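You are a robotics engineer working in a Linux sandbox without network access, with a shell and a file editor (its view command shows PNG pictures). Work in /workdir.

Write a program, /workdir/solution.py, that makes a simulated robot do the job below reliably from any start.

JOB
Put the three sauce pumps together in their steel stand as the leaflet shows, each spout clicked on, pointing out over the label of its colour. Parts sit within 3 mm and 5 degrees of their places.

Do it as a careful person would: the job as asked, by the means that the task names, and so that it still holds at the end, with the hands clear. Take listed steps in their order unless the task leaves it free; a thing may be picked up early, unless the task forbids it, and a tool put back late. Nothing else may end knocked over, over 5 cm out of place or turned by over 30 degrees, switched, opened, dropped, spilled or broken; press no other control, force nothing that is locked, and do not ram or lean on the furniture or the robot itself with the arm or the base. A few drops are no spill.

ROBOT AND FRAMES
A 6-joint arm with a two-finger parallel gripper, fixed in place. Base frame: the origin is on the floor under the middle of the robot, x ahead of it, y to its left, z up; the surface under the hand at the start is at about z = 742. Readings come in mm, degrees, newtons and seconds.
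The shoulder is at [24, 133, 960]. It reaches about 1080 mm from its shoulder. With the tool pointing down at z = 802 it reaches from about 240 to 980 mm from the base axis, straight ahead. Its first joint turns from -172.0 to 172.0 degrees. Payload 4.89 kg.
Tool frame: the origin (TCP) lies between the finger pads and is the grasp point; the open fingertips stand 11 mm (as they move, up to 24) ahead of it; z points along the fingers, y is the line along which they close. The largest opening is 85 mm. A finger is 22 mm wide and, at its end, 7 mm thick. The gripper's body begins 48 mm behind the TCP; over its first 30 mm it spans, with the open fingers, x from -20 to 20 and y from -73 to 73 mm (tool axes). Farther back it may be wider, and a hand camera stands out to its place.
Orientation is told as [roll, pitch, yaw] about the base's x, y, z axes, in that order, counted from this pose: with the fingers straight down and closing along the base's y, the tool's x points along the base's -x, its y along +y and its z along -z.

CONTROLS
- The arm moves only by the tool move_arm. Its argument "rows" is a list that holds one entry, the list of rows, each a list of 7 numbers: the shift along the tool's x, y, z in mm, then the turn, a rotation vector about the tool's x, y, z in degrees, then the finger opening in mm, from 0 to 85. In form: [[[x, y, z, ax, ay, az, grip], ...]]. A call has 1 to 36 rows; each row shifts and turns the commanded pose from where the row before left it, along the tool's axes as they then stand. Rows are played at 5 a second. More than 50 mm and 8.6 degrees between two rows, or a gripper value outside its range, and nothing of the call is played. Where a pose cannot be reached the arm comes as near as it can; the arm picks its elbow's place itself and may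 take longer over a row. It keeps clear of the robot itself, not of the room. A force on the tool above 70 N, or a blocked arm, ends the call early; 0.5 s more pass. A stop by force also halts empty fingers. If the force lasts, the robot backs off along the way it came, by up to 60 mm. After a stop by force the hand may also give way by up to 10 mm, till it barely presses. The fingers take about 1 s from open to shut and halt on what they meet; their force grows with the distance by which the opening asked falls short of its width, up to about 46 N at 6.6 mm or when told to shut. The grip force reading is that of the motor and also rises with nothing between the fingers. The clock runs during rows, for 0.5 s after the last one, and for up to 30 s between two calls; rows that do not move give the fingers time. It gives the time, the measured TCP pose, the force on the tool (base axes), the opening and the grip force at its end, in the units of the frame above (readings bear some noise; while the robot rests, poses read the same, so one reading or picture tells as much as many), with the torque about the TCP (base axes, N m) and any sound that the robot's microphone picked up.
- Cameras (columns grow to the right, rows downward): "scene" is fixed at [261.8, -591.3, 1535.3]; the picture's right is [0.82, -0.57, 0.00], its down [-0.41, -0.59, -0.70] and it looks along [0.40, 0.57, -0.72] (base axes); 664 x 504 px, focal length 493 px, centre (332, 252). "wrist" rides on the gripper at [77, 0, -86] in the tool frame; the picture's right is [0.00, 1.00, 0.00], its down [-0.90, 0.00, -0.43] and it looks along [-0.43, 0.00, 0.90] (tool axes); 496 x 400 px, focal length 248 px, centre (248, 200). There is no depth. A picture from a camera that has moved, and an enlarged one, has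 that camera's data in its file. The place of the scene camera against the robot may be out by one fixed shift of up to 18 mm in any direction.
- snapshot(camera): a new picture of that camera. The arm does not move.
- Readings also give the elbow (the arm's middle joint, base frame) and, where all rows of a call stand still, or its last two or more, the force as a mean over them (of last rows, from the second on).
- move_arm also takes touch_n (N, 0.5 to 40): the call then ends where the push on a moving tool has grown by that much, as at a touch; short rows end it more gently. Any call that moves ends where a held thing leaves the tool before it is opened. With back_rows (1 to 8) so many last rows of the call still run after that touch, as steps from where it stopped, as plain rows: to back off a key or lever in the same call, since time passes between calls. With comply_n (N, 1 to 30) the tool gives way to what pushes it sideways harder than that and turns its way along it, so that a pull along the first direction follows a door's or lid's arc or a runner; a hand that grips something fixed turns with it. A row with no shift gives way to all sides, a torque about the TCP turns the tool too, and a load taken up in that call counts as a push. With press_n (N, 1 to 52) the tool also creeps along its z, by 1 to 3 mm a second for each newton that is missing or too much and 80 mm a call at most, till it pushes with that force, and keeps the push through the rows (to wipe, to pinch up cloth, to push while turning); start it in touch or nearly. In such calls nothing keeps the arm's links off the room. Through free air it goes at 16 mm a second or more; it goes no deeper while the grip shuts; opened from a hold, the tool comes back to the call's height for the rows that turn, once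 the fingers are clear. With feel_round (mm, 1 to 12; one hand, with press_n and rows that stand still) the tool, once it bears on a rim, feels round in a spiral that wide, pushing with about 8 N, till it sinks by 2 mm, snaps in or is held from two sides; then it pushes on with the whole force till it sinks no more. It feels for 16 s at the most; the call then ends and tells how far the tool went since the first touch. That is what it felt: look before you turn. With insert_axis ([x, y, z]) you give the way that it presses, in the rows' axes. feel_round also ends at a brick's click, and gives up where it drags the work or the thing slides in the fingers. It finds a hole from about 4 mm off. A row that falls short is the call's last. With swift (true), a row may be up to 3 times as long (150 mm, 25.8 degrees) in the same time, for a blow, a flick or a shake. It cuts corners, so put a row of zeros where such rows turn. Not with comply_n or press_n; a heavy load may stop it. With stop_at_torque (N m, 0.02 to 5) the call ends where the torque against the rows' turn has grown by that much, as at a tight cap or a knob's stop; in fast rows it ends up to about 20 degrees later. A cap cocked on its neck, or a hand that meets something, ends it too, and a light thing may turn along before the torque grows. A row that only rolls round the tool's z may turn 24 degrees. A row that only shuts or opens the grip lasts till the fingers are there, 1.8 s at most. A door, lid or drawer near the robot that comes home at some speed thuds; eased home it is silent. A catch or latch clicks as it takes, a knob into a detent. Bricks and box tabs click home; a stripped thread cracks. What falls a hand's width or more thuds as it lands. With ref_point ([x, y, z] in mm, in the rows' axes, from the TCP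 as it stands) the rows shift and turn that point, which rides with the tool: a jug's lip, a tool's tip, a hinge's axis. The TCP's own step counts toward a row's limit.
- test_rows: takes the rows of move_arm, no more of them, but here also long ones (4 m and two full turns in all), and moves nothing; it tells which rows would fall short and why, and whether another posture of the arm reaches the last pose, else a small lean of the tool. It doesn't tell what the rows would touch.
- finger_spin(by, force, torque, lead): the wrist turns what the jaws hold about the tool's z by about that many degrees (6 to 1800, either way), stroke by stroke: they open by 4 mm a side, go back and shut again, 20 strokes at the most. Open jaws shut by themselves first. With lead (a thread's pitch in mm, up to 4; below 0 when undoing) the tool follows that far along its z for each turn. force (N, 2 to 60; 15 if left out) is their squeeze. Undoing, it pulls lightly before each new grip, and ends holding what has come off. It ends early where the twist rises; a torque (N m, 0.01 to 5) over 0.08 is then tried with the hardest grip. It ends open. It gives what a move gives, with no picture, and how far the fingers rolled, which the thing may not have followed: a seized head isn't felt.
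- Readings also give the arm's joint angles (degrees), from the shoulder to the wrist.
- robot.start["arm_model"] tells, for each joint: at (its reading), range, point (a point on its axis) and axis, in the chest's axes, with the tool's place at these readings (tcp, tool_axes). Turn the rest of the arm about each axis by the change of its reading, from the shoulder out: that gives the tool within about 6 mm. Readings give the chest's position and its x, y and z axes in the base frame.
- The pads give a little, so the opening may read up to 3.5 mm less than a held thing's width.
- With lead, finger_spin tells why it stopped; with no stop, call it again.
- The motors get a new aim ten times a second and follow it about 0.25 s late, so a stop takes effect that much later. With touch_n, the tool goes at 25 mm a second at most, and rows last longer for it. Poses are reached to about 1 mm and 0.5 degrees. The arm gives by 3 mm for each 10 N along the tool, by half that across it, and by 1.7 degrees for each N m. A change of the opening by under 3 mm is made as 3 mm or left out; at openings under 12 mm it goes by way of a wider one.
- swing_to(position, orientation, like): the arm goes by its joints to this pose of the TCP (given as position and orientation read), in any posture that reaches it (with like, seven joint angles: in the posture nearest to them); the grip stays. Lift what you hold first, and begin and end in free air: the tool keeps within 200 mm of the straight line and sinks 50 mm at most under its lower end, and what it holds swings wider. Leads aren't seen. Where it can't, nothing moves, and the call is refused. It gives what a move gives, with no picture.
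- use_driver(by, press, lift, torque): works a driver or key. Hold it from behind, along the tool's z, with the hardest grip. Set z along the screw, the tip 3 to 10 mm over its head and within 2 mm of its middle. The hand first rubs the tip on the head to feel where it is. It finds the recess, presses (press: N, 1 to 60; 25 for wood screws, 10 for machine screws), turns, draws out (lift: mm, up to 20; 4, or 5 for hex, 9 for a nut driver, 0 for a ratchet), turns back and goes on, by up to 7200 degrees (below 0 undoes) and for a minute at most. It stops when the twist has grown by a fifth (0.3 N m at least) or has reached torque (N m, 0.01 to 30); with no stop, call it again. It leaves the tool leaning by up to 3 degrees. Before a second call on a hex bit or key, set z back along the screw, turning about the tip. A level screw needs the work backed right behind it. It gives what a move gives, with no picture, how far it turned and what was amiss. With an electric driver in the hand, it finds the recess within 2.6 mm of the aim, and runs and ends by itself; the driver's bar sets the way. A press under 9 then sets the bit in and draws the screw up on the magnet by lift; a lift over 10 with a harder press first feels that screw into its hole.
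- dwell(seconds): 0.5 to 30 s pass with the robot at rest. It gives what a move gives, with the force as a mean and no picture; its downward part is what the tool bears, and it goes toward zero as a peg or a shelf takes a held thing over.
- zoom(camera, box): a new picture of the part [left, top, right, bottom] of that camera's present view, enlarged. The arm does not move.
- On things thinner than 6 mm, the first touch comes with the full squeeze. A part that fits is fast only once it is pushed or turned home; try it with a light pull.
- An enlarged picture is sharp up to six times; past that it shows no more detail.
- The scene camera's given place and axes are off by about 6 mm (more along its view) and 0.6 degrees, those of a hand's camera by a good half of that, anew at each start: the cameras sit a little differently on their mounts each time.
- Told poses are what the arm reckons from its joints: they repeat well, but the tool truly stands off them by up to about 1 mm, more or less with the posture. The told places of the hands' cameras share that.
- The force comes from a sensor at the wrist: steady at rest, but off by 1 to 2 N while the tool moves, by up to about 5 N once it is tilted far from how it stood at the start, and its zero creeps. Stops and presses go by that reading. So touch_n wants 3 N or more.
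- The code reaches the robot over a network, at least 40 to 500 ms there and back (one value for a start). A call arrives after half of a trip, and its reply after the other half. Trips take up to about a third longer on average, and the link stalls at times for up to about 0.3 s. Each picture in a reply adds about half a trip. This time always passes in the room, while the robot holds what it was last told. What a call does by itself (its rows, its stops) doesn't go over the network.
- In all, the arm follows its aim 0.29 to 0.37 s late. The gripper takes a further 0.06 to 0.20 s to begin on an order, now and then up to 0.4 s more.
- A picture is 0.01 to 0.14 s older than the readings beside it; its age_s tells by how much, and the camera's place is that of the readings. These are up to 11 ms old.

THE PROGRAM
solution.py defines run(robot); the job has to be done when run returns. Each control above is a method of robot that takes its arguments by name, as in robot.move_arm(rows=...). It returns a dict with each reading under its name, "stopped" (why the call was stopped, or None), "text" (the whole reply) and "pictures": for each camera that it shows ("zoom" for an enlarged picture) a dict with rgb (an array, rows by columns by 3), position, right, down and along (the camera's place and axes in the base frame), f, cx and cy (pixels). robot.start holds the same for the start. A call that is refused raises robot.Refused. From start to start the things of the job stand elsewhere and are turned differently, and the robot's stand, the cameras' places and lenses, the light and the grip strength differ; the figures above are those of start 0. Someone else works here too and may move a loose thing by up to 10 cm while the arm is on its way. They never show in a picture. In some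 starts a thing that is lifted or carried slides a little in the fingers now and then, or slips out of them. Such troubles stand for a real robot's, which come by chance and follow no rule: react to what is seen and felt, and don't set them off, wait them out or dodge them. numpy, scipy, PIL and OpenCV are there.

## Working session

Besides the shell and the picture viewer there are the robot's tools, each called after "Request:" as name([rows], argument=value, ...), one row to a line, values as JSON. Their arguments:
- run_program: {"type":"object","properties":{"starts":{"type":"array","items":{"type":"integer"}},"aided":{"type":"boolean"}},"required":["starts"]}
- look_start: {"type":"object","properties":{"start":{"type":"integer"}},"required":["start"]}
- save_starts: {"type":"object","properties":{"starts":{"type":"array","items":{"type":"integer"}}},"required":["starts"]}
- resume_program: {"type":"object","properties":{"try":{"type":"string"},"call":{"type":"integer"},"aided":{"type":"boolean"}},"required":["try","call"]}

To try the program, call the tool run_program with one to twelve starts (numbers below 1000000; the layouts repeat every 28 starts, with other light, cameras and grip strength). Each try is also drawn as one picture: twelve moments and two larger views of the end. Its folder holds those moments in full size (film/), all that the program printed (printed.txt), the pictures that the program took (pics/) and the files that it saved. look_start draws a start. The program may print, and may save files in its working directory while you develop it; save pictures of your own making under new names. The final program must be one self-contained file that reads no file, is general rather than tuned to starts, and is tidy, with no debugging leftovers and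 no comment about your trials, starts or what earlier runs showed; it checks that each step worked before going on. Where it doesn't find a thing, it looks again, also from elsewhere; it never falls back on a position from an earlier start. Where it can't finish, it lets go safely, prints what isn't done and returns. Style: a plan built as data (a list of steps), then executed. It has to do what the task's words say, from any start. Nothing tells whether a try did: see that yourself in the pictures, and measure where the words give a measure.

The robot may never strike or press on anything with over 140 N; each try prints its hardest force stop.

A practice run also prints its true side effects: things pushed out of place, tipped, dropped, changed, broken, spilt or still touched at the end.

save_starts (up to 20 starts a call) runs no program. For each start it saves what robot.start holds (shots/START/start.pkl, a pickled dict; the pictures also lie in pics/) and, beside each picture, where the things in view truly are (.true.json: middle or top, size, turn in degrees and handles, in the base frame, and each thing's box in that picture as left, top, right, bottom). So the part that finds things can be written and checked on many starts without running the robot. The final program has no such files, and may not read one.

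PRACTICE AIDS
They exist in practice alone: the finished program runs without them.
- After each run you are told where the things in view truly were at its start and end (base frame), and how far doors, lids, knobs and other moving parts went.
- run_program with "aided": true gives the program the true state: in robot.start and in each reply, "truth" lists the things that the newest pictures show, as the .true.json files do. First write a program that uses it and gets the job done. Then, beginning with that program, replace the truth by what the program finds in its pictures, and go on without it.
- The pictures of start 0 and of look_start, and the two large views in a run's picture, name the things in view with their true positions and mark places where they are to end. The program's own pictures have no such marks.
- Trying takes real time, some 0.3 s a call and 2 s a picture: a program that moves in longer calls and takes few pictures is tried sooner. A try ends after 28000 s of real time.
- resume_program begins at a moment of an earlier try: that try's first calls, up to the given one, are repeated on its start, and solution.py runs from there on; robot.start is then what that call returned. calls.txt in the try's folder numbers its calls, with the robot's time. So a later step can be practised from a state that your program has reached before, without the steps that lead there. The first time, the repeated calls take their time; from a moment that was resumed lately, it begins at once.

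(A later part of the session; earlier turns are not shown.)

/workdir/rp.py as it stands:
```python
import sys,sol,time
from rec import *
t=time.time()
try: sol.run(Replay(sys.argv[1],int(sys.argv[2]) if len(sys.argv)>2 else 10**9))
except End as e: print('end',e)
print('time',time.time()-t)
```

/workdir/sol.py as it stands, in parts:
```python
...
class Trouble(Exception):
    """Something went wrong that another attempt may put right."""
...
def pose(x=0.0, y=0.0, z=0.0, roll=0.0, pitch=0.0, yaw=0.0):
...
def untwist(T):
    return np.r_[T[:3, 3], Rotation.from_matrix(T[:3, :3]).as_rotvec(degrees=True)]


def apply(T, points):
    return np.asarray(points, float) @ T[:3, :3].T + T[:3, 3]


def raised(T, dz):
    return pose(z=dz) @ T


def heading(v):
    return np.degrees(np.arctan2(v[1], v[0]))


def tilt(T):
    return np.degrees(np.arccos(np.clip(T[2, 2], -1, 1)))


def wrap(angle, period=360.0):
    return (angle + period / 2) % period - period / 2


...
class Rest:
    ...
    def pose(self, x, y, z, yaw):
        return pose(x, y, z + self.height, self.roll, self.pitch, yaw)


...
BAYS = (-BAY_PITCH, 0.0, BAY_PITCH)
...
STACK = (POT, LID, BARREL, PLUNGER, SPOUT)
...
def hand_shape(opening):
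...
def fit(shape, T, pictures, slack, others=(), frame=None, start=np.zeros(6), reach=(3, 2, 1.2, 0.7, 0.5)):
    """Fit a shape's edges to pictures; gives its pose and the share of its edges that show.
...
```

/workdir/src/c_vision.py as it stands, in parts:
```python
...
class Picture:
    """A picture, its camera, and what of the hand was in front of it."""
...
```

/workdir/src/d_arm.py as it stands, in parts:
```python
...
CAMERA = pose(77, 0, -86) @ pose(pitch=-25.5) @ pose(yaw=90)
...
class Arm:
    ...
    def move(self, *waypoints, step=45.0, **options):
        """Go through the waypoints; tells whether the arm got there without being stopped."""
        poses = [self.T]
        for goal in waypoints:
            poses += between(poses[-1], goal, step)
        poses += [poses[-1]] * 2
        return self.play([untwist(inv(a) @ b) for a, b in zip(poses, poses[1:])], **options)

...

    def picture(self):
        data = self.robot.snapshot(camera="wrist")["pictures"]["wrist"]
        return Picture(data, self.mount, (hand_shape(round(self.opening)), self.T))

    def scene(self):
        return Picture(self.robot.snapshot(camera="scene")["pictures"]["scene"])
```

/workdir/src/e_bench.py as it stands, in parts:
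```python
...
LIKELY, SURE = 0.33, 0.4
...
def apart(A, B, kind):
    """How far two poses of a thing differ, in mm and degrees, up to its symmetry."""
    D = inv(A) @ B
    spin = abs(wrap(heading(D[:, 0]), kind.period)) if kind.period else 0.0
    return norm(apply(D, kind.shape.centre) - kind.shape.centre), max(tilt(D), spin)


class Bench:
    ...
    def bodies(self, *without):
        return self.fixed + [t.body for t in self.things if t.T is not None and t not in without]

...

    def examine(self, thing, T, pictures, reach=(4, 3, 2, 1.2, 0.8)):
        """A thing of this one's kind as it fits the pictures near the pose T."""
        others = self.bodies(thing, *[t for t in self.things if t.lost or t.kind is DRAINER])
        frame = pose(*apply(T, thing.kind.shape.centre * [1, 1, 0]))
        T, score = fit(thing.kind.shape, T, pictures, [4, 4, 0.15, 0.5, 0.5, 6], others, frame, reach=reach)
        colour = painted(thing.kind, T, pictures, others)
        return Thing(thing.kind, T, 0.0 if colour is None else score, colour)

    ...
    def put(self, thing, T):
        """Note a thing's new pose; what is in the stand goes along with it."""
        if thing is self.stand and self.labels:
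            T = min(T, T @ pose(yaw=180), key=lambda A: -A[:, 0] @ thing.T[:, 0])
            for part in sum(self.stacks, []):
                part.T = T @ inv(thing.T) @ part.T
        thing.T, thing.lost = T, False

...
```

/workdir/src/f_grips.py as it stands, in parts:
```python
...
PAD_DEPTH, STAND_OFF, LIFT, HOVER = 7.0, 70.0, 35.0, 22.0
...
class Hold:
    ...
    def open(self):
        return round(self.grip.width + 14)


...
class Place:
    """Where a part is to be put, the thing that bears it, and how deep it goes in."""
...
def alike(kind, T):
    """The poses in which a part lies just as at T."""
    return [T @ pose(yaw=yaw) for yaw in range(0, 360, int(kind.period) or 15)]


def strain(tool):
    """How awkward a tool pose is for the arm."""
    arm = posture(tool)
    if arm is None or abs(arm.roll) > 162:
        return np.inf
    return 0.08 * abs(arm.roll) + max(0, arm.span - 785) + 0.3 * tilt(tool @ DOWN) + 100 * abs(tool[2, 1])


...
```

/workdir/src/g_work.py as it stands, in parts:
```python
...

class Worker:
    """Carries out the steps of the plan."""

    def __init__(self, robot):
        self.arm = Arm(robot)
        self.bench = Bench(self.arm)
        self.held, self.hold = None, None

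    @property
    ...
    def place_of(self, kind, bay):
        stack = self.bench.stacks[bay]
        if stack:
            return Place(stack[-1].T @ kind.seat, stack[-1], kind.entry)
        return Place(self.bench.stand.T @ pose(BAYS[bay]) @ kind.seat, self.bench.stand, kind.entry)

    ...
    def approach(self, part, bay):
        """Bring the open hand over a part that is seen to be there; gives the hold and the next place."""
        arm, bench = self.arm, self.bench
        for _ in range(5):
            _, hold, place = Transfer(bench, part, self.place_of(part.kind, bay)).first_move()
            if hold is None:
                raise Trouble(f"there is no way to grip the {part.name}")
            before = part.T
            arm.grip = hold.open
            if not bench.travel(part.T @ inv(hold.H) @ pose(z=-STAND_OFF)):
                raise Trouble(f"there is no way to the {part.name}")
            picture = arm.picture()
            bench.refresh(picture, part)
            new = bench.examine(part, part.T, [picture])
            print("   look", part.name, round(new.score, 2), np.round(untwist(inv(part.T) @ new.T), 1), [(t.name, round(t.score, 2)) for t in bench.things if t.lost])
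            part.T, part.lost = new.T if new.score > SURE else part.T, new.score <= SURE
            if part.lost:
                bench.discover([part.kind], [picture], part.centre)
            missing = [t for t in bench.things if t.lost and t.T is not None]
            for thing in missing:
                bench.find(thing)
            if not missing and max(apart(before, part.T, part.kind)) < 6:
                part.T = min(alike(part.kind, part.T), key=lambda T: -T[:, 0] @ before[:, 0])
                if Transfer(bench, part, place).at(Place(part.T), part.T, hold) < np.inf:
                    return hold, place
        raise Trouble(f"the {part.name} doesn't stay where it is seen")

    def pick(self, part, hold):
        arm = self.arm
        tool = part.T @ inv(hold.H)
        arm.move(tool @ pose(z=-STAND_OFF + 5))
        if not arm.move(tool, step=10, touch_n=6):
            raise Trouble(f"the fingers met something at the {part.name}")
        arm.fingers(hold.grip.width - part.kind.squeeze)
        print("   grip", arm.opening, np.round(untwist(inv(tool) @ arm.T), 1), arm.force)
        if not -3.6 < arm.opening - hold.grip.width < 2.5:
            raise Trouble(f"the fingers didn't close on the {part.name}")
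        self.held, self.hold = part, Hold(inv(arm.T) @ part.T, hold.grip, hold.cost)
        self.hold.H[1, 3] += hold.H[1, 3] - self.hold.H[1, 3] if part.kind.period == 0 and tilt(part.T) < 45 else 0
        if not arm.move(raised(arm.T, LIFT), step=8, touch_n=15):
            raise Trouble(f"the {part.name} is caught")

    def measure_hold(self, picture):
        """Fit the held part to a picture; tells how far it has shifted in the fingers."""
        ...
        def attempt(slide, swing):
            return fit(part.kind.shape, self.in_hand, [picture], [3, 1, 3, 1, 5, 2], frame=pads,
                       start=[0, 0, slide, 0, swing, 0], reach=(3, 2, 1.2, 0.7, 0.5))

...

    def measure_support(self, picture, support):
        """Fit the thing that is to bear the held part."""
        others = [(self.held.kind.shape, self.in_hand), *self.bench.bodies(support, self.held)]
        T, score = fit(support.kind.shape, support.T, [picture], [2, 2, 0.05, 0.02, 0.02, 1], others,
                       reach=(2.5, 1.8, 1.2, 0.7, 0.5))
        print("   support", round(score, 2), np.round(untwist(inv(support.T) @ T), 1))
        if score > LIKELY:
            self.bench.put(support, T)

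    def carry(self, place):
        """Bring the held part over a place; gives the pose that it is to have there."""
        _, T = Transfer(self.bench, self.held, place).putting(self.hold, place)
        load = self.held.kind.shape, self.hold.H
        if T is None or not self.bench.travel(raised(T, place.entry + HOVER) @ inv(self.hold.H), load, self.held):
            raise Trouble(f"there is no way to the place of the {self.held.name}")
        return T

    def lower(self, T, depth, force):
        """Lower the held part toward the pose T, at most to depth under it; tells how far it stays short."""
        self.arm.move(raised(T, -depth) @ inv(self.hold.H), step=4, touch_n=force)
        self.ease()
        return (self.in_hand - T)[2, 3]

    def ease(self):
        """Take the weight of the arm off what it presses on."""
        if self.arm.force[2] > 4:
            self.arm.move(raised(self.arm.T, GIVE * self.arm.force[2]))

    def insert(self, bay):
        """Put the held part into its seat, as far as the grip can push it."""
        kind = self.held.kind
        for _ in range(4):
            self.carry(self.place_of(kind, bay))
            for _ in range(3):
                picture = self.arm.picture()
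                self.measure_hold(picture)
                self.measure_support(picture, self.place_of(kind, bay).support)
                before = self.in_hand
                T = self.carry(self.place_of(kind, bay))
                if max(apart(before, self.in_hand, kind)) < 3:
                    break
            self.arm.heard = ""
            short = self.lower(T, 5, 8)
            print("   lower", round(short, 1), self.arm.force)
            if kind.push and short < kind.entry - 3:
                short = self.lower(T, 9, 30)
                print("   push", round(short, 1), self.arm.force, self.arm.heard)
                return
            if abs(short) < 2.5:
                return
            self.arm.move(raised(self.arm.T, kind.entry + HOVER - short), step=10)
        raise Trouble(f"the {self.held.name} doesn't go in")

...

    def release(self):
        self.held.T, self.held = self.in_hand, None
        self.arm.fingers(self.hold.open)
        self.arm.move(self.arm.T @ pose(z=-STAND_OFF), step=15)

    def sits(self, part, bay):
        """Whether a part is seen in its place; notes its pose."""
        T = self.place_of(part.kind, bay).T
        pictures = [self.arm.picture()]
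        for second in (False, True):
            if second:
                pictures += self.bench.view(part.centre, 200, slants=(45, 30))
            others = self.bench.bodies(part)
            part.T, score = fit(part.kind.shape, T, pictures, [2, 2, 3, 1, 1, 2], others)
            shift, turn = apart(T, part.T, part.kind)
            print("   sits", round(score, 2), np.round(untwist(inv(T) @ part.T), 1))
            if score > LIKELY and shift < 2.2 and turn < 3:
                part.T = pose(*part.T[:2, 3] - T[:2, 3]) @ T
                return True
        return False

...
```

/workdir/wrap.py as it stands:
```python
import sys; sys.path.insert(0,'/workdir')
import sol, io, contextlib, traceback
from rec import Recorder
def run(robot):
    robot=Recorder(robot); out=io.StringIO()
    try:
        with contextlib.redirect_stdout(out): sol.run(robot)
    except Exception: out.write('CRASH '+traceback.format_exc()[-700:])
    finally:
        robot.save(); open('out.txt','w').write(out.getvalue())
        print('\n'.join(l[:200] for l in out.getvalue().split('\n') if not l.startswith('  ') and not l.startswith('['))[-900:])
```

View /workdir/tmp/a.png

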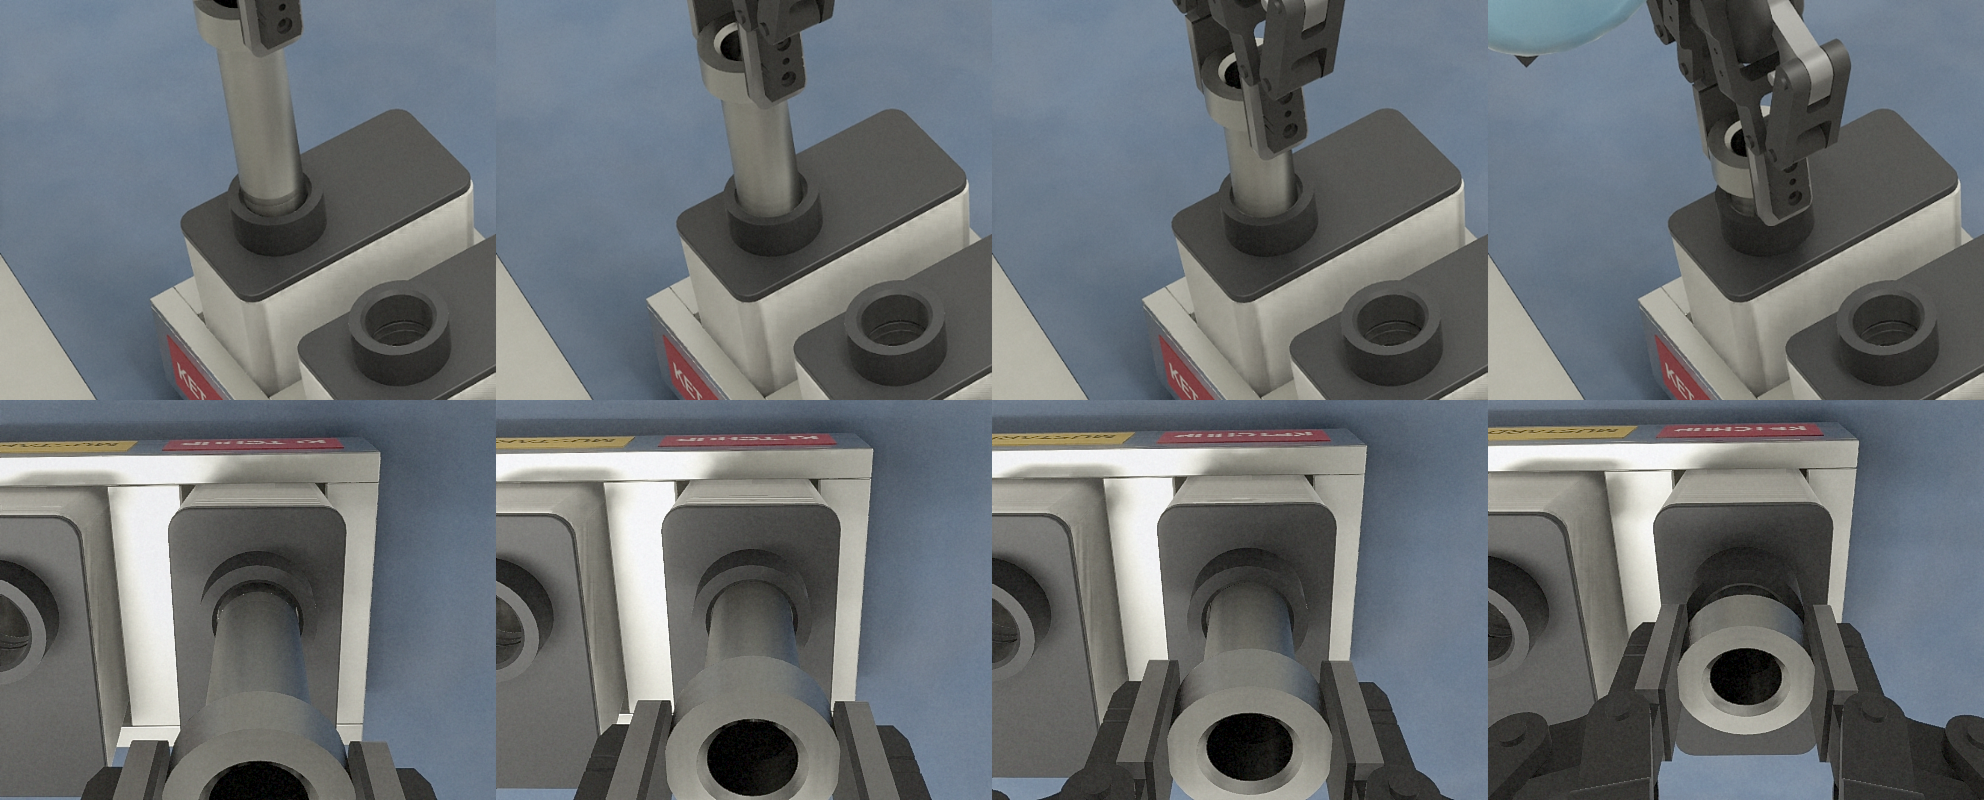

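```bash
cd /workdir; python3 - <<'E'
s=open('src/d_arm.py').read()
a=s.index('    def picture(self):'); b=s.index('    def scene(self):')
s=s[:a]+'''    def picture(self, points=None):
        """A wrist picture; enlarged round points, if they are given."""
        if points is None:
            data = self.robot.snapshot(camera="wrist")["pictures"]["wrist"]
        else:
            lens = self.robot.start["pictures"]["wrist"]
            size = np.array(lens["rgb"].shape[1::-1])
            seen = apply(inv(self.T @ CAMERA), points)
            uv = size / 2 + lens["f"] * seen[:, :2] / seen[:, 2:]
            half = size / 2 * np.clip(((np.ptp(uv, axis=0) + 24) / size).max(), 0.4, 1)
            middle = np.clip((uv.min(0) + uv.max(0)) / 2, half, size - half)
            window = [int(round(n)) for n in (*(middle - half), *(middle + half))]
            data = self.robot.zoom(camera="wrist", box=window)["pictures"]["zoom"]
        return Picture(data, self.mount, (hand_shape(round(self.opening)), self.T))

'''+s[b:]
open('src/d_arm.py','w').write(s)

s=open('src/f_grips.py').read()
s=s.replace('''def strain(tool):''','''def turned_like(kind, T, model):
    """The pose in which a part lies just as at T, turned as nearly as can be like model."""
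    spin = heading((inv(T) @ model)[:, 0])
    return T @ pose(yaw=spin - (wrap(spin, kind.period) if kind.period else 0))


def strain(tool):''')
open('src/f_grips.py','w').write(s)

s=open('src/g_work.py').read()
s=s.replace('''        stack = self.bench.stacks[bay]
        if stack:
            return Place(stack[-1].T @ kind.seat, stack[-1], kind.entry)
        return Place(self.bench.stand.T @ pose(BAYS[bay]) @ kind.seat, self.bench.stand, kind.entry)''','''        T = self.bench.stand.T @ pose(BAYS[bay])
        for below in STACK[:STACK.index(kind) + 1]:
            T = T @ below.seat
        return Place(T, [self.bench.stand, *self.bench.stacks[bay]][STACK.index(kind)], kind.entry)''')
s=s.replace("part.T = min(alike(part.kind, part.T), key=lambda T: -T[:, 0] @ before[:, 0])","part.T = turned_like(part.kind, part.T, before)")
s=s.replace("        self.hold.H[1, 3] += hold.H[1, 3] - self.hold.H[1, 3] if part.kind.period == 0 and tilt(part.T) < 45 else 0\n","")
s=s.replace("[picture], [3, 1, 3, 1, 5, 2], frame=pads,\n                       start","[picture], [3, 1, 3, 1, 5, 2],\n                       self.bench.bodies(part), pads, start")
a=s.index('    def measure_support'); b=s.index('    def carry(')
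s=s[:a]+'''    def measure_seat(self, picture, bay):
        """Fit the stand and the part that is to bear the held one; gives the pose of its seat."""
        bench, kind = self.bench, self.held.kind
        for thing in [bench.stand] + bench.stacks[bay][-1:]:
            others = [(kind.shape, self.in_hand), *bench.bodies(thing, self.held)]
            T, score = fit(thing.kind.shape, thing.T, [picture], [2, 2, 0.02, 0.01, 0.01, 0.3], others,
                           reach=(2.5, 1.8, 1.2, 0.7, 0.5))
            print("   support", thing.name, round(score, 2), np.round(untwist(inv(thing.T) @ T), 1)[[0, 1, 5]], end=";")
            if score > LIKELY:
                bench.put(thing, T)
        place = self.place_of(kind, bay)
        if bench.stacks[bay]:
            place.T[:2, 3] = (place.support.T @ kind.seat)[:2, 3]
        return turned_like(kind, place.T, self.in_hand)

'''+s[b:]
a=s.index('    def lower('); b=s.index('    def ease(')
s=s[:a]+'''    def lower(self, force, *poses):
        """Lower the held part through poses till it meets a force."""
        self.arm.move(*[T @ inv(self.hold.H) for T in poses], step=4, touch_n=force)
        self.ease()

'''+s[b:]
a=s.index('    def insert('); b=s.index('    def release(')
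s=s[:a]+'''    def close_up(self, *things):
        return self.arm.picture(np.vstack([apply(self.in_hand, self.held.kind.shape.corners),
                                           *[apply(T, points) for T, points in things]]))

    def line_up(self, bay):
        """Bring the held part right over its seat; gives its pose there."""
        kind = self.held.kind
        place = self.place_of(kind, bay)
        T = self.carry(place)
        for _ in range(4):
            picture = self.close_up((raised(T, kind.entry), [[-45, -45, 0], [45, 45, 0], [-45, 45, 0], [45, -45, 0]]))
            self.measure_hold(picture)
            T = self.measure_seat(picture, bay)
            hover = raised(T, kind.entry + HOVER)
            off = max(apart(hover, self.in_hand, kind))
            print(" off", round(off, 1))
            if off > 10:
                T = self.carry(self.place_of(kind, bay))
                continue
            self.arm.move(hover @ inv(self.hold.H))
            if off < 3:
                return T
        raise Trouble(f"the {self.held.name} can't be lined up")

    def insert(self, bay):
        """Put the held part into its seat, as far as the grip can push it."""
        kind = self.held.kind
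        for _ in range(3):
            T = self.line_up(bay)
            self.arm.heard = ""
            self.lower(8, raised(T, -5))
            short = (self.in_hand - T)[2, 3]
            print("   lower", round(short, 1), self.arm.force, np.round((self.in_hand - T)[:2, 3], 1))
            if kind.push and short < kind.entry - 3:
                self.lower(30, raised(T, -9))
                print("   push", round((self.in_hand - T)[2, 3], 1), self.arm.force, self.arm.heard)
                return
            for x, y, spin in JIGGLES:
                if short < 2.5 or short > kind.entry - 4:
                    break
                aside = T @ pose(x, y, yaw=spin * (kind.period == 0))
                self.arm.move(raised(aside, short + 2.5) @ inv(self.hold.H))
                self.lower(8, raised(aside, short - 6), raised(T @ pose(yaw=spin * (kind.period == 0)), -5))
                short = (self.in_hand - T)[2, 3]
                print("JIGGLE", kind.name, round(short, 1))
            if short < 2.5:
                return
            self.arm.move(raised(self.arm.T, kind.entry + HOVER - short), step=10)
        raise Trouble(f"the {self.held.name} doesn't go in")

    def set_down(self, place):
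        T = self.carry(place)
        self.measure_hold(self.close_up())
        self.arm.move(raised(T, HOVER) @ inv(self.hold.H))
        self.lower(5, raised(T, -6))

'''+s[b:]
s=s.replace('''class Worker:''','''JIGGLES = ((0, -1, 8), (1, 0, -8), (0, 1, 15), (-1, 0, -15), (0, -1.5, 22), (0, 1.5, -22))


class Worker:''')
s=s.replace("pictures = [self.arm.picture()]\n        for second","pictures = [self.arm.picture(apply(T, part.kind.shape.corners))]\n        for second")
s=s.replace('''            if score > LIKELY and shift < 2.2 and turn < 3:
                part.T = pose(*part.T[:2, 3] - T[:2, 3]) @ T''','''            if score > LIKELY and shift < 2.8 and turn < 4:
                part.T = T''')
open('src/g_work.py','w').write(s)
s=open('src/e_bench.py').read()
s=s.replace("T, score = fit(thing.kind.shape, T, pictures, [4, 4, 0.15, 0.5, 0.5, 6], others, frame, reach=reach)","T, score = fit(thing.kind.shape, T, pictures, [4, 4, 0.15, 0.5, 0.5, 6], others, frame,\n                       reach=(4, 3, 2, 1.2, 0.8) if self.labels else (6, 4, 3))").replace("def examine(self, thing, T, pictures, reach=(4, 3, 2, 1.2, 0.8)):","def examine(self, thing, T, pictures):")
open('src/e_bench.py','w').write(s)
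E
sh build.sh; cp wrap.py solution.py; python3 rp.py runs/013_start0 | tail -5
```

```text
   look pot 0.88 [-0.4 -0.5 -0.1 -0.2 -0.1 -0. ] []
   pot [690. 260. 786.] lean 0 
   grip 57.5 [ 0.3 -0.2  0.2  0.1  0.1  0.2] [ 0.1  0.4 -0.1]
end (33, 'zoom')
time 29.998607635498047
```

Request:
run_program(starts=[0], aided=true)

```text
start 0: the program ran to its end; ended at 469 s after 223 calls; force stops 0; side effects: none; picture: runs/015_start0/film.png
truly, at the start (base frame, mm): sauce pump stand middle [559.0, 18.0, 766.0], turned -86.0 degrees; sauce pot middle [713.0, 74.0, 786.0], turned 150.0 degrees; pump lid middle [545.0, 210.0, 755.0], turned -92.0 degrees; pump barrel middle [856.0, -281.0, 794.0], turned 102.0 degrees; pump plunger middle [613.0, -276.0, 798.0], turned -90.0 degrees; sauce pot middle [689.0, 261.0, 786.0], turned 132.0 degrees; pump lid middle [461.0, 306.0, 755.0], turned -85.0 degrees; pump barrel middle [741.0, -48.0, 796.0], turned 132.0 degrees; pump plunger middle [675.0, -276.0, 798.0], turned -90.0 degrees; sauce pot middle [694.0, 452.0, 786.0], turned -100.0 degrees; pump lid middle [521.0, 464.0, 755.0], turned -18.0 degrees; pump barrel middle [816.0, -362.0, 794.0], turned -49.0 degrees; pump plunger middle [737.0, -276.0, 798.0], turned -90.0 degrees; red spout middle [428.0, -130.0, 754.0], turned -146.0 degrees; yellow spout middle [381.0, -271.0, 754.0], turned -104.0 degrees; brown spout middle [402.0, 32.0, 754.0], turned -121.0 degrees
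truly, at the end (base frame, mm): sauce pump stand middle [559.0, 18.0, 766.0], turned -86.0 degrees; sauce pot middle [563.0, -68.0, 794.0], turned 94.0 degrees; pump lid middle [563.0, -68.0, 846.0], turned -86.0 degrees; pump barrel middle [540.0, -70.0, 819.0], turned 149.0 degrees; pump plunger middle [535.0, 17.0, 866.0], turned -71.0 degrees; sauce pot middle [552.0, 104.0, 794.0], turned 94.0 degrees; pump lid middle [551.0, 104.0, 846.0], turned -86.0 degrees; pump barrel middle [529.0, 103.0, 819.0], turned 137.0 degrees; pump plunger middle [541.0, -69.0, 866.0], turned -87.0 degrees; sauce pot middle [558.0, 18.0, 794.0], turned -86.0 degrees; pump lid middle [557.0, 18.0, 846.0], turned -86.0 degrees; pump barrel middle [534.0, 17.0, 819.0], turned -28.0 degrees; pump plunger middle [529.0, 102.0, 867.0], turned -71.0 degrees; red spout middle [507.0, 101.0, 922.0], turned -86.0 degrees; yellow spout middle [512.0, 16.0, 923.0], turned -86.0 degrees; brown spout middle [402.0, 32.0, 754.0], turned -121.0 degrees
CRASH line 741, in play
Refused: 50 is not a number from 0.5 to 40
```

```bash
cd /workdir; tail -n +2 runs/015_start0/out.txt | grep -v "^   grip" | grep -v " lean " | cut -c1-200
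```

```text
   look pot 0.9 [-0.1 -0.5 -0.1 -0.3 -0.2 -0.1] []
   hand 0.71 [-0.4  0.1 -0.3 -0.3 -0.5 -0.1]
   support stand 0.77 [-0.1 -0.2  0.2]; off 1.6
   lower 0.6 [0.1 0.3 1. ] [ 0.9 -0.4]
   sits 0.79 [ 0.3  0.1 -0.2  0.2  0.2 -0.6]
   look pot 0.83 [-2.   0.3 -0.1  0.   0.2  1.1] []
   hand 0.69 [ 0.5 -0.8 -0.4 -0.1 -0.1 -0.3]
   support stand 0.81 [ 0.  -0.3  0.1]; off 1.6
   lower 0.4 [0.2 0.  1. ] [-0.7  0.3]
   sits 0.81 [-0.1 -0.2 -0.   0.1  0.2 -0.4]
   look pot 0.92 [ 0.2 -1.  -0.1 -0.2 -0.1  0.3] []
   hand 0.7 [-0.7 -0.8 -0.8 -0.2 -0.6 -0.2]
   support stand 0.67 [-0.2  0.2 -0. ]; off 1.9
   lower 0.6 [-0.4 -0.2  1. ] [1.2 0.3]
   sits 0.86 [-0.3 -0.2 -0.  -0.1  0.1 -0.1]
   look lid 0.57 [ 0.4 -1.1 -0.   0.1  0.  -0.1] []
   hand 0.44 [-0.2 -0.7  0.3  0.5 -0.3 -1.4]
   support stand 0.73 [-0.1  0.3 -0.1];   support pot 0.73 [ 0.4 -0.1 -0. ]; off 1.4
   lower -0.3 [0.7 0.3 1.4] [1.5 0.2]
   sits 0.62 [ 0.6  0.2 -0.5  0.8 -0.  -0.5]
   look lid 0.6 [-0.4 -0.6  0.  -0.  -0.  -0.3] []
   hand 0.44 [-1.5 -0.7  0.7  0.4  3.3 -0.6]
   support stand 0.78 [0.3 0.2 0.1];   support pot 0.65 [-0.  -0.8 -0. ]; off 4.4
   hand 0.44 [-0.   0.2  0.3  0.1  0.7  0.3]
   support stand 0.8 [ 0. -0.  0.];   support pot 0.73 [ 0.  0. -0.]; off 0.8
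   lower -1.0 [0.6 0.3 1.4] [0.2 0.2]
   sits 0.61 [-0.1 -0.8  0.4 -0.3  0.2  0.1]
   look lid 0.55 [ 0.5 -0.1  0.1 -0.2  0.2 -0.7] []
   hand 0.53 [-0.6  0.2 -0.5  0.3  0.2  0.2]
   support stand 0.77 [-0.1  0.1 -0. ];   support pot 0.56 [ 0.2 -0.2 -0. ]; off 1.8
   lower 1.3 [ 1.4 -0.1  1.9] [0.6 0.2]
   sits 0.5 [-0.4 -1.   2.1 -2.   0.2 -1.1]
   look barrel 0.56 [-0.2  0.6  0.   0.2  0.1 -0.1] []
   hand 0.8 [-0.  -0.2 -0.4  0.   0.1  0.1]
   support stand 0.81 [-0.2 -0.3 -0.1];   support lid 0.57 [ 0.6  0.3 -0.2]; off 0.9
   lower -0.9 [0.5 0.4 1. ] [1.1 1.7]
   sits 0.8 [-0.3  0.5 -0.1  0.  -0.1  0. ]
   look barrel 0.85 [ 0.7 -0.1 -0.  -0.  -0.1 -0.2] []
   hand 0.79 [-0.4 -0.4  0.8 -0.1  0.   0.1]
   support stand 0.78 [-0.1  0.3  0. ];   support lid 0.59 [ 0.1 -1.1  0.1]; off 1.1
   lower 0.1 [1.5 0.8 0.3] [ 0.8 -0.2]
   sits 0.85 [ 0.5 -0.  -0.1  0.  -0.   0.1]
   look barrel 0.86 [ 0.1 -0.3 -0.  -0.3 -0.2  0.6] []
   hand 0.78 [-0.2 -0.1  0.8 -0.2  0.3 -0.1]
   support stand 0.74 [-0.1  0.3 -0. ];   support lid 0.54 [ 0.6 -0.4 -0. ]; off 2.8
   lower -0.0 [2.4 0.4 0.5] [ 0.5 -0.4]
   sits 0.86 [ 1.2  0.9 -0.2  0.2  0.1 -0. ]
   look plunger 0.63 [0.8 1.2 0.  0.2 0.  0.2] []
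   hand 0.8 [ 0.8 -0.5 -1.  -0.4  0.3  0.2]
   support stand 0.84 [ 0.5 -0.8 -0. ];   support barrel 0.79 [-0.7  0.9 -0. ]; off 0.9
   lower 53.0 [ 0.5  0.4 -0.1] [ 0.2 -0.5]
   push -0.5 [1.7 1.3 4.9] 
   sits 0.83 [-0.1  2.1 -0.3  0.  -0.  -0. ]
   look plunger 0.57 [ 0.6  0.2 -0.  -0.1 -0.2  0.1] []
   hand 0.78 [ 0.5 -0.3 -0.4 -1.1  0.1  0.1]
   support stand 0.83 [-0.1  0.5 -0. ];   support barrel 0.8 [0.1 0.4 0. ]; off 3.2
   hand 0.79 [0.2 0.1 0.1 0.  0.  0.1]
   support stand 0.79 [ 0.1 -0.1  0. ];   support barrel 0.79 [ 0.  0. -0.]; off 0.6
   lower 53.6 [ 0.4  0.8 -0.3] [-0.3 -0.4]
   push -0.8 [ 1.3 -0.3  4.5] 
   sits 0.78 [ 0.2  1.   0.  -0.1 -0.3 -0. ]
   look plunger 0.61 [ 0.1  0.7  0.   0.2 -0.   0.3] []
   hand 0.79 [ 0.3  0.1 -0.7 -0.8  0.3  0.2]
   support stand 0.78 [-0.2  0.4 -0. ];   support barrel 0.8 [1.  0.6 0. ]; off 1.4
   lower 54.4 [0.5 0.7 1.6] [0.3 0.3]
   push -0.3 [ 2.3 -0.3  5.9] 
   sits 0.77 [ 0.8  1.4 -0.  -0.   0.   0. ]
   look red spout 0.7 [-0.6  0.5 -0.1 -0.1  0.2  1.1] []
   hand 0.73 [-0.8 -0.1  0.8 -0.3 -1.8 -0.2]
   support stand 0.77 [ 0.3 -0.8  0. ];   support plunger 0.42 [ 0.1  1.4 -0. ]; off 1.8
   lower -0.5 [0.5 0.6 1.4] [0.5 0.1]
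   push -1.9 [1.7 0.1 5.6] heard: snap
   sits 0.75 [ 0.   1.5 -1.9 -0.1 -0.1 -0.3]
   look yellow spout 0.78 [ 1.2  0.6 -0.1 -0.2  0.   0.5] []
   hand 0.68 [-0.7 -0.4  1.2 -0.2 -0.3  0.1]
   support stand 0.73 [ 0.1  0.5 -0. ];   support plunger 0.63 [-0.   0.9  0. ]; off 2.8
   lower -0.1 [1.2 0.4 2. ] [0.3 0.9]
   push -0.1 [0.8 0.6 6.5] 
CRASH line 741, in play
    self.note(self.robot.move_arm(rows=[[[*map(float, row), float(self.grip)]
              ~~~~~~~~~~~~~~~~~~~^^^^^^^^^^^^^^^^^^^^^^^^^^^^^^^^^^^^^^^^^^^^
                                         for row in rows[first:first + 36]]], **options))
                                         ^^^^^^^^^^^^^^^^^^^^^^^^^^^^^^^^^^^^^^^^^^^^^^^
  File "/workdir/rec.py", line 12, in call
    r=getattr(s.robot,name)(**kw); s.log.append((name,kw,strip(r)))
           ~~~~~~~~~~~~^^
Refused: 50 is not a number from 0.5 to 40
```

```bash
cd /workdir; ls; cat build.sh; wc -l src/*; cat src/a_head.py src/b_shapes.py
```

```text
__pycache__
build.sh
crop.py
dev.py
flt.sh
lg.py
mont.py
pics
rec.py
rp.py
runs
shots
sol.py
solution.py
src
start0
t1.py
t2.py
t3.py
t4.py
t5.py
t6.py
t7.py
t8.py
tmp
vis.py
wrap.py
cd /workdir; cat src/[a-z]_*.py > sol.py
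   72 src/a_head.py
  276 src/b_shapes.py
  262 src/c_vision.py
  167 src/d_arm.py
  161 src/e_bench.py
  150 src/f_grips.py
  267 src/g_work.py
 1355 total
"""Put three sauce pumps together in their steel stand.

The job is a list of steps (make_plan) in the leaflet's order: pots, lids, barrels,
plungers, spouts. Things are found by fitting their edges to the pictures. For each step
the robot looks at the part, picks it up, measures how it lies in the fingers, puts it in
under force guard, and looks whether it sits. Units are mm, degrees and newtons.
"""
import itertools
from dataclasses import dataclass, field
from functools import lru_cache

import cv2
import numpy as np
from numpy.linalg import inv, norm
from scipy.spatial.transform import Rotation


class Trouble(Exception):
    """Something went wrong that another attempt may put right."""


class Dropped(Trouble):
    """The held part has left the fingers."""


# ---------------------------------------------------------------- poses

UP = np.array([0.0, 0.0, 1.0])


def pose(x=0.0, y=0.0, z=0.0, roll=0.0, pitch=0.0, yaw=0.0):
    a = np.radians([roll, pitch, yaw])
    (cr, cp, cy), (sr, sp, sy) = np.cos(a), np.sin(a)
    return np.array([[cy * cp, cy * sp * sr - sy * cr, cy * sp * cr + sy * sr, x],
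                     [sy * cp, sy * sp * sr + cy * cr, sy * sp * cr - cy * sr, y],
                     [-sp, cp * sr, cp * cr, z],
                     [0.0, 0.0, 0.0, 1.0]])


def twist(v):
    """The pose given by a shift and a rotation vector."""
    T = pose(*v[:3])
    T[:3, :3] = Rotation.from_rotvec(v[3:], degrees=True).as_matrix()
    return T


def untwist(T):
    return np.r_[T[:3, 3], Rotation.from_matrix(T[:3, :3]).as_rotvec(degrees=True)]


def apply(T, points):
    return np.asarray(points, float) @ T[:3, :3].T + T[:3, 3]


def raised(T, dz):
    return pose(z=dz) @ T


def heading(v):
    return np.degrees(np.arctan2(v[1], v[0]))


def tilt(T):
    return np.degrees(np.arccos(np.clip(T[2, 2], -1, 1)))


def wrap(angle, period=360.0):
    return (angle + period / 2) % period - period / 2


def unit(v):
    return v / (norm(v, axis=-1, keepdims=True) + 1e-12)


# ---------------------------------------------------------------- shapes

def outline(hx, hy, radius):
    """The corners of a rounded rectangle, anticlockwise."""
    arc = np.radians(np.linspace(0, 90, 9 if radius == hx else 5 if radius else 1))
    points = []
    for k, (sx, sy) in enumerate([(1, 1), (-1, 1), (-1, -1), (1, -1)]):
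        a = (arc[:-1] if radius == hx == hy else arc) + k * np.pi / 2
        points.append(np.c_[sx * (hx - radius) + radius * np.cos(a),
                            sy * (hy - radius) + radius * np.sin(a)])
    return np.vstack(points)


def edge(a, b, face1, face2, sharp, spacing):
    """Samples of an edge: point, direction, its two faces' normals, whether it is sharp."""
    n = max(1, round(norm(b - a) / spacing))
    points = a + (b - a) * ((np.arange(n) + 0.5) / n)[:, None]
    return np.c_[points, np.tile(np.r_[unit(b - a), face1, face2, sharp], (n, 1))]


class Solid:
    """A convex prism or frustum on a rounded rectangle. Blunt rims show only as outline."""

    def __init__(self, hx, hy, radius, z0, z1, inset=(0, 0), at=pose(), blunt=(False, False),
                 shows=True):
        rings = []
        for z, d in zip((z0, z1), inset):
            ring = outline(hx - d, hy - d, radius - d if radius else 0)
            rings.append(apply(at, np.c_[ring, np.full(len(ring), z)]))
        self.low, self.high = rings
        self.axis, self.blunt, self.shows = at[:3, 2], blunt, shows
        self.sides = unit(np.cross(np.roll(self.low, -1, 0) - self.low, self.high - self.low))
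        self.normals = np.vstack([self.sides, -self.axis, self.axis])
        self.offsets = (self.normals * np.vstack([self.low, self.low[0], self.high[0]])).sum(1)
        self.corners = np.vstack(rings)

    def edges(self, spacing):
        rows = []
        for i, side in enumerate(self.sides):
            j, before = (i + 1) % len(self.sides), self.sides[i - 1]
            rows += [edge(self.low[i], self.low[j], side, -self.axis, not self.blunt[0], spacing),
                     edge(self.high[i], self.high[j], side, self.axis, not self.blunt[1], spacing),
                     edge(self.low[i], self.high[i], side, before, side @ before < 0.5, spacing)]
        return np.vstack(rows)

    def gap(self, points):
        return (points @ self.normals.T - self.offsets).max(1)

    def hides(self, points, eye):
        start = points @ self.normals.T - self.offsets + 0.4
        rate = (eye - points) @ self.normals.T
        crossing = -start / np.where(abs(rate) < 1e-9, 1e-9, rate)
        enter = np.where(rate < -1e-9, crossing, 0).max(1)
        leave = np.where(rate >= -1e-9, crossing, 1).min(1)
        return np.maximum(enter, 0) < np.minimum(leave, 1)


def disc(radius, z0, z1, **options):
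    return Solid(radius, radius, radius, z0, z1, **options)


def box(x0, x1, y0, y1, z0, z1, at=pose(), **options):
    middle = pose((x0 + x1) / 2, (y0 + y1) / 2)
    return Solid((x1 - x0) / 2, (y1 - y0) / 2, 0, z0, z1, at=at @ middle, **options)


def mouth(hx, hy, radius, z, x=0.0, y=0.0):
    """The rim of an opening in an upward face."""
    ring = outline(hx, hy, radius) + [x, y]
    return np.c_[ring, np.full(len(ring), z)]


class Shape:
    """Convex solids, and the edges by which they are recognised."""

    def __init__(self, solids, mouths=(), spacing=3.0, mesh=6.0):
        self.solids = solids
        rows = [np.zeros((0, 13))] + [s.edges(spacing) for s in solids if s.shows]
        rows += [edge(a, b, UP, UP, True, spacing)
                 for ring in mouths for a, b in zip(ring, np.roll(ring, -1, 0))]
        self.edges = np.vstack(rows)
        self.corners = np.vstack([s.corners for s in solids])
        hull = np.vstack([self.corners] + [s.edges(mesh)[:, :3] for s in solids])
        self.hull = hull[np.unique(np.round(hull / 4), axis=0, return_index=True)[1]]
        self.low, self.high = self.corners.min(0), self.corners.max(0)
        self.centre = (self.low + self.high) / 2
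        self.radius = norm(self.corners - self.centre, axis=1).max()

    def gap(self, points):
        return np.min([s.gap(points) for s in self.solids], axis=0)

    def nearest(self, points, limit):
        near = points[((points > self.low - limit) & (points < self.high + limit)).all(1)]
        return min(limit, self.gap(near).min()) if len(near) else limit

    def hides(self, points, eye):
        hidden = np.zeros(len(points), bool)
        for solid in self.solids:
            if solid.shows:
                hidden |= solid.hides(points, eye)
        return hidden

    def seen_from(self, eye):
        """Points and directions of the edges that show to an eye in the shape's frame."""
        e = self.edges
        sight = eye - e[:, :3]
        front1, front2 = (sight * e[:, 6:9]).sum(1) > 0, (sight * e[:, 9:12]).sum(1) > 0
        e = e[np.where(e[:, 12] > 0, front1 | front2, front1 != front2)]
        e = e[~self.hides(e[:, :3], eye)]
        return e[:, :3], e[:, 3:6]


@dataclass(frozen=True)
class Rest:
    """A way a thing can lie on the table, and the heights of the edges it then shows."""
    levels: tuple
    height: float = 0.0
    roll: float = 0.0
    pitch: float = 0.0
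    period: float = 360.0

    def pose(self, x, y, z, yaw):
        return pose(x, y, z + self.height, self.roll, self.pitch, yaw)


@dataclass(frozen=True)
class Grip:
    """A place where the pads can hold a part. The fingertips stay above the height floor."""
    width: float
    at: tuple
    floor: float
    turns: tuple
    leans: tuple
    cost: float = 0.0
    seats: bool = True


@dataclass(eq=False)
class Kind:
    """A kind of thing. Its frame has z up when it is upright; period is its symmetry.

    seat is its pose on what bears it, entry how deep it goes in, push the force that may take.
    """
    name: str
    shape: Shape
    period: float
    rests: tuple = ()
    paint: tuple = ()
    grips: tuple = ()
    squeeze: float = 85.0
    seat: np.ndarray = None
    entry: float = 0.0
    push: float = 0.0


BAY_PITCH = 86.0
BAYS = (-BAY_PITCH, 0.0, BAY_PITCH)
ALL_ROUND = tuple(range(0, 360, 15))
LEANS = (0, 12, -12, 24, -24, 34, -34, 45, -45)
ACROSS = tuple(side * lean for lean in (60, 75, 90, 105, 120) for side in (1, -1))

MAT = Kind("mat", Shape([Solid(165, 390, 15, -1, 0)], spacing=12, mesh=100), 180)

STAND = Kind("stand", Shape([box(-135, 135, -65.8, 65.8, 0, 50)],
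                            [mouth(28.6, 54.4, 0, 50, x) for x in BAYS], spacing=6), 180,
             (Rest((50,), period=180),))

DRAINER = Kind("drainer", Shape([box(-58, 58, -89, 89, 0, 30)],
                                [mouth(13, 13, 13, 30, -31, y) for y in (-62, 0, 62)], spacing=6), 360,
               (Rest((30,)),))

POT = Kind("pot", Shape([Solid(29, 54.8, 8, 0, 90, inset=(2.7, 0))], [mouth(26.4, 52.3, 5.5, 90)]), 180,
           (Rest((90,), period=180),),
           grips=(Grip(58, (0, 0, 71), 0, (90, 270), LEANS),
                  Grip(58, (0, 25, 71), 0, (90, 270), LEANS, 15),
                  Grip(58, (0, -25, 71), 0, (90, 270), LEANS, 15)),
           squeeze=4.5, seat=pose(z=8), entry=42)

LID = Kind("lid", Shape([Solid(25.2, 51, 5, 0, 7, at=pose(y=25)),
                         Solid(28.9, 54.8, 8, 7, 11, at=pose(y=25)),
                         disc(19, 11, 27)], [mouth(14.7, 14.7, 14.7, 27)]), 360,
           (Rest((11, 27)),),
           paint=tuple(itertools.product((-20, 0, 20), (35, 55, 70), (11,))),
           grips=(Grip(38, (0, 0, 20), 13.5, (90, 270), LEANS),
                  Grip(38, (0, 0, 20), 13.5, ALL_ROUND, LEANS, 12)),
           seat=pose(y=-25, z=83), entry=7)

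BARREL = Kind("barrel", Shape([disc(12.5, 0, 4, inset=(2.5, 0), blunt=(False, True)),
                               disc(12.5, 4, 94, blunt=(True, False)), disc(18, 94, 109)],
                              [mouth(11.5, 11.5, 11.5, 109), mouth(9.5, 9.5, 9.5, 107)]), 0,
              (Rest((109,), period=0), Rest((15,), 12.3, pitch=86.5)),
              grips=(Grip(36, (0, 0, 102), 96, ALL_ROUND, LEANS),
                     Grip(25, (0, 0, 60), 0, (0, 180), ACROSS, seats=False)),
              seat=pose(z=-67), entry=94)

PLUNGER = Kind("plunger", Shape([disc(9, 0, 3, inset=(2, 0), blunt=(False, True)),
                                 disc(9, 3, 60, blunt=(True, False)), disc(13, 60, 72),
                                 disc(7.5, 72, 91, shows=False), disc(9, 91, 94), disc(5, 94, 104.4),
                                 disc(5, 104.4, 106, inset=(0, 1.4))]), 0,
               (Rest((76, 98), 4, period=0), Rest((12,), 8.8, pitch=86)),
               grips=(Grip(26, (0, 0, 67), 62.5, ALL_ROUND, LEANS),
                      Grip(26, (0, 0, 66), 0, (0, 180), ACROSS, seats=False)),
               seat=pose(z=49), entry=60, push=50)

SPOUT = Kind("spout", Shape([disc(16, 0, 25, blunt=(False, True)),
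                             disc(16, 25, 27, inset=(0, 2.6), blunt=(True, True)),
                             disc(13.4, 27, 28.5, inset=(0, 6), blunt=(True, True)),
                             disc(4.3, 14, 48, at=pose(z=19.7, roll=90), blunt=(True, True)),
                             disc(4.3, 0, 15, at=pose(y=-48, z=19.7, roll=140), blunt=(True, False))],
                            spacing=2.0), 360,
             (Rest((22,)),),
             paint=((0, 0, 28), (9, 0, 27), (-9, 0, 27), (0, 9, 27), (0, -9, 27), (0, -30, 22), (0, -42, 22)),
             grips=(Grip(32, (0, 0, 12), 5, (90,), LEANS),
                    Grip(32, (0, 0, 12), 5, (55, 72, 108, 125), LEANS, 8),
                    Grip(32, (0, 0, 12), 5, (235, 252, 270, 288, 305), LEANS, 15),
                    Grip(8.6, (0, -36, 19), 5, (90, 270), LEANS, seats=False)),
             seat=pose(z=94.5), entry=11.5, push=50)

# The leaflet's order: each kind sits on the one before it.
STACK = (POT, LID, BARREL, PLUNGER, SPOUT)
HUES = {"red": 0.0, "brown": 24.0, "yellow": 46.0}

LEAFLET = Kind("leaflet", Shape([box(0, 2, -210, 210, 0, 304, at=pose(pitch=30.3)),
                                 box(0, 160, -210, 210, 0, 6, shows=False),
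                                 box(95, 160, -210, 210, 0, 160, shows=False)], spacing=12, mesh=15), 360)

# The walls and the neighbouring work place, in the mat's frame (x away from the robot).
ROOM = Shape([box(368, 500, -1200, 700, -50, 1200), box(-440, 500, 548, 700, -50, 1200),
              box(-150, 150, -1200, -400, 0, 20), box(-150, 170, -1200, -640, 0, 80),
              box(0, 200, -1200, -530, 0, 304, at=pose(165, pitch=30.3))], spacing=500, mesh=25)
BENCH_LOW, BENCH_HIGH = np.array([-420.0, -520.0]), np.array([350.0, 530.0])
TABLE_Z = 741.0


@dataclass(eq=False)
class Thing:
    """A thing and its last known pose; lost while it isn't known to be there."""
    kind: Kind
    T: np.ndarray = None
    score: float = 0.0
    colour: str = ""
    lost: bool = True

    @property
    def name(self):
        return f"{self.colour} {self.kind.name}".strip()

    @property
    def centre(self):
        return apply(self.T, self.kind.shape.centre)

    @property
    def body(self):
        return self.kind.shape, self.T


def fingertip(opening):
    """How far the fingertips stand ahead of the TCP."""
    return np.interp(opening, [0, 26, 38, 50, 58, 70, 85], [24, 24.5, 23.9, 22, 20.3, 17, 11])


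@lru_cache(maxsize=None)
def hand_shape(opening):
    half, tip = opening / 2, fingertip(opening)
    solids = [box(-20, 20, -43, 43, -112, -49), disc(40, -215, -110, shows=False),
              box(38, 98, -16, 16, -125, -84, shows=False),
              box(-56, -32, -16, 16, -123, -82, shows=False)]
    for side in (pose(), pose(yaw=180)):
        knuckle = max(half + 34, 60)
        solids += [box(-11, 11, half, half + 7, tip - 38, tip, side),
                   box(-8, 8, half + 6, half + 14, tip - 38, tip - 6, side),
                   box(-16, 16, half - 1, half + 34, tip - 56, tip - 38, side),
                   box(-20, 20, max(half - 22, 7), knuckle, tip - 110, tip - 56, side)]
    return Shape(solids, spacing=50, mesh=8)
```

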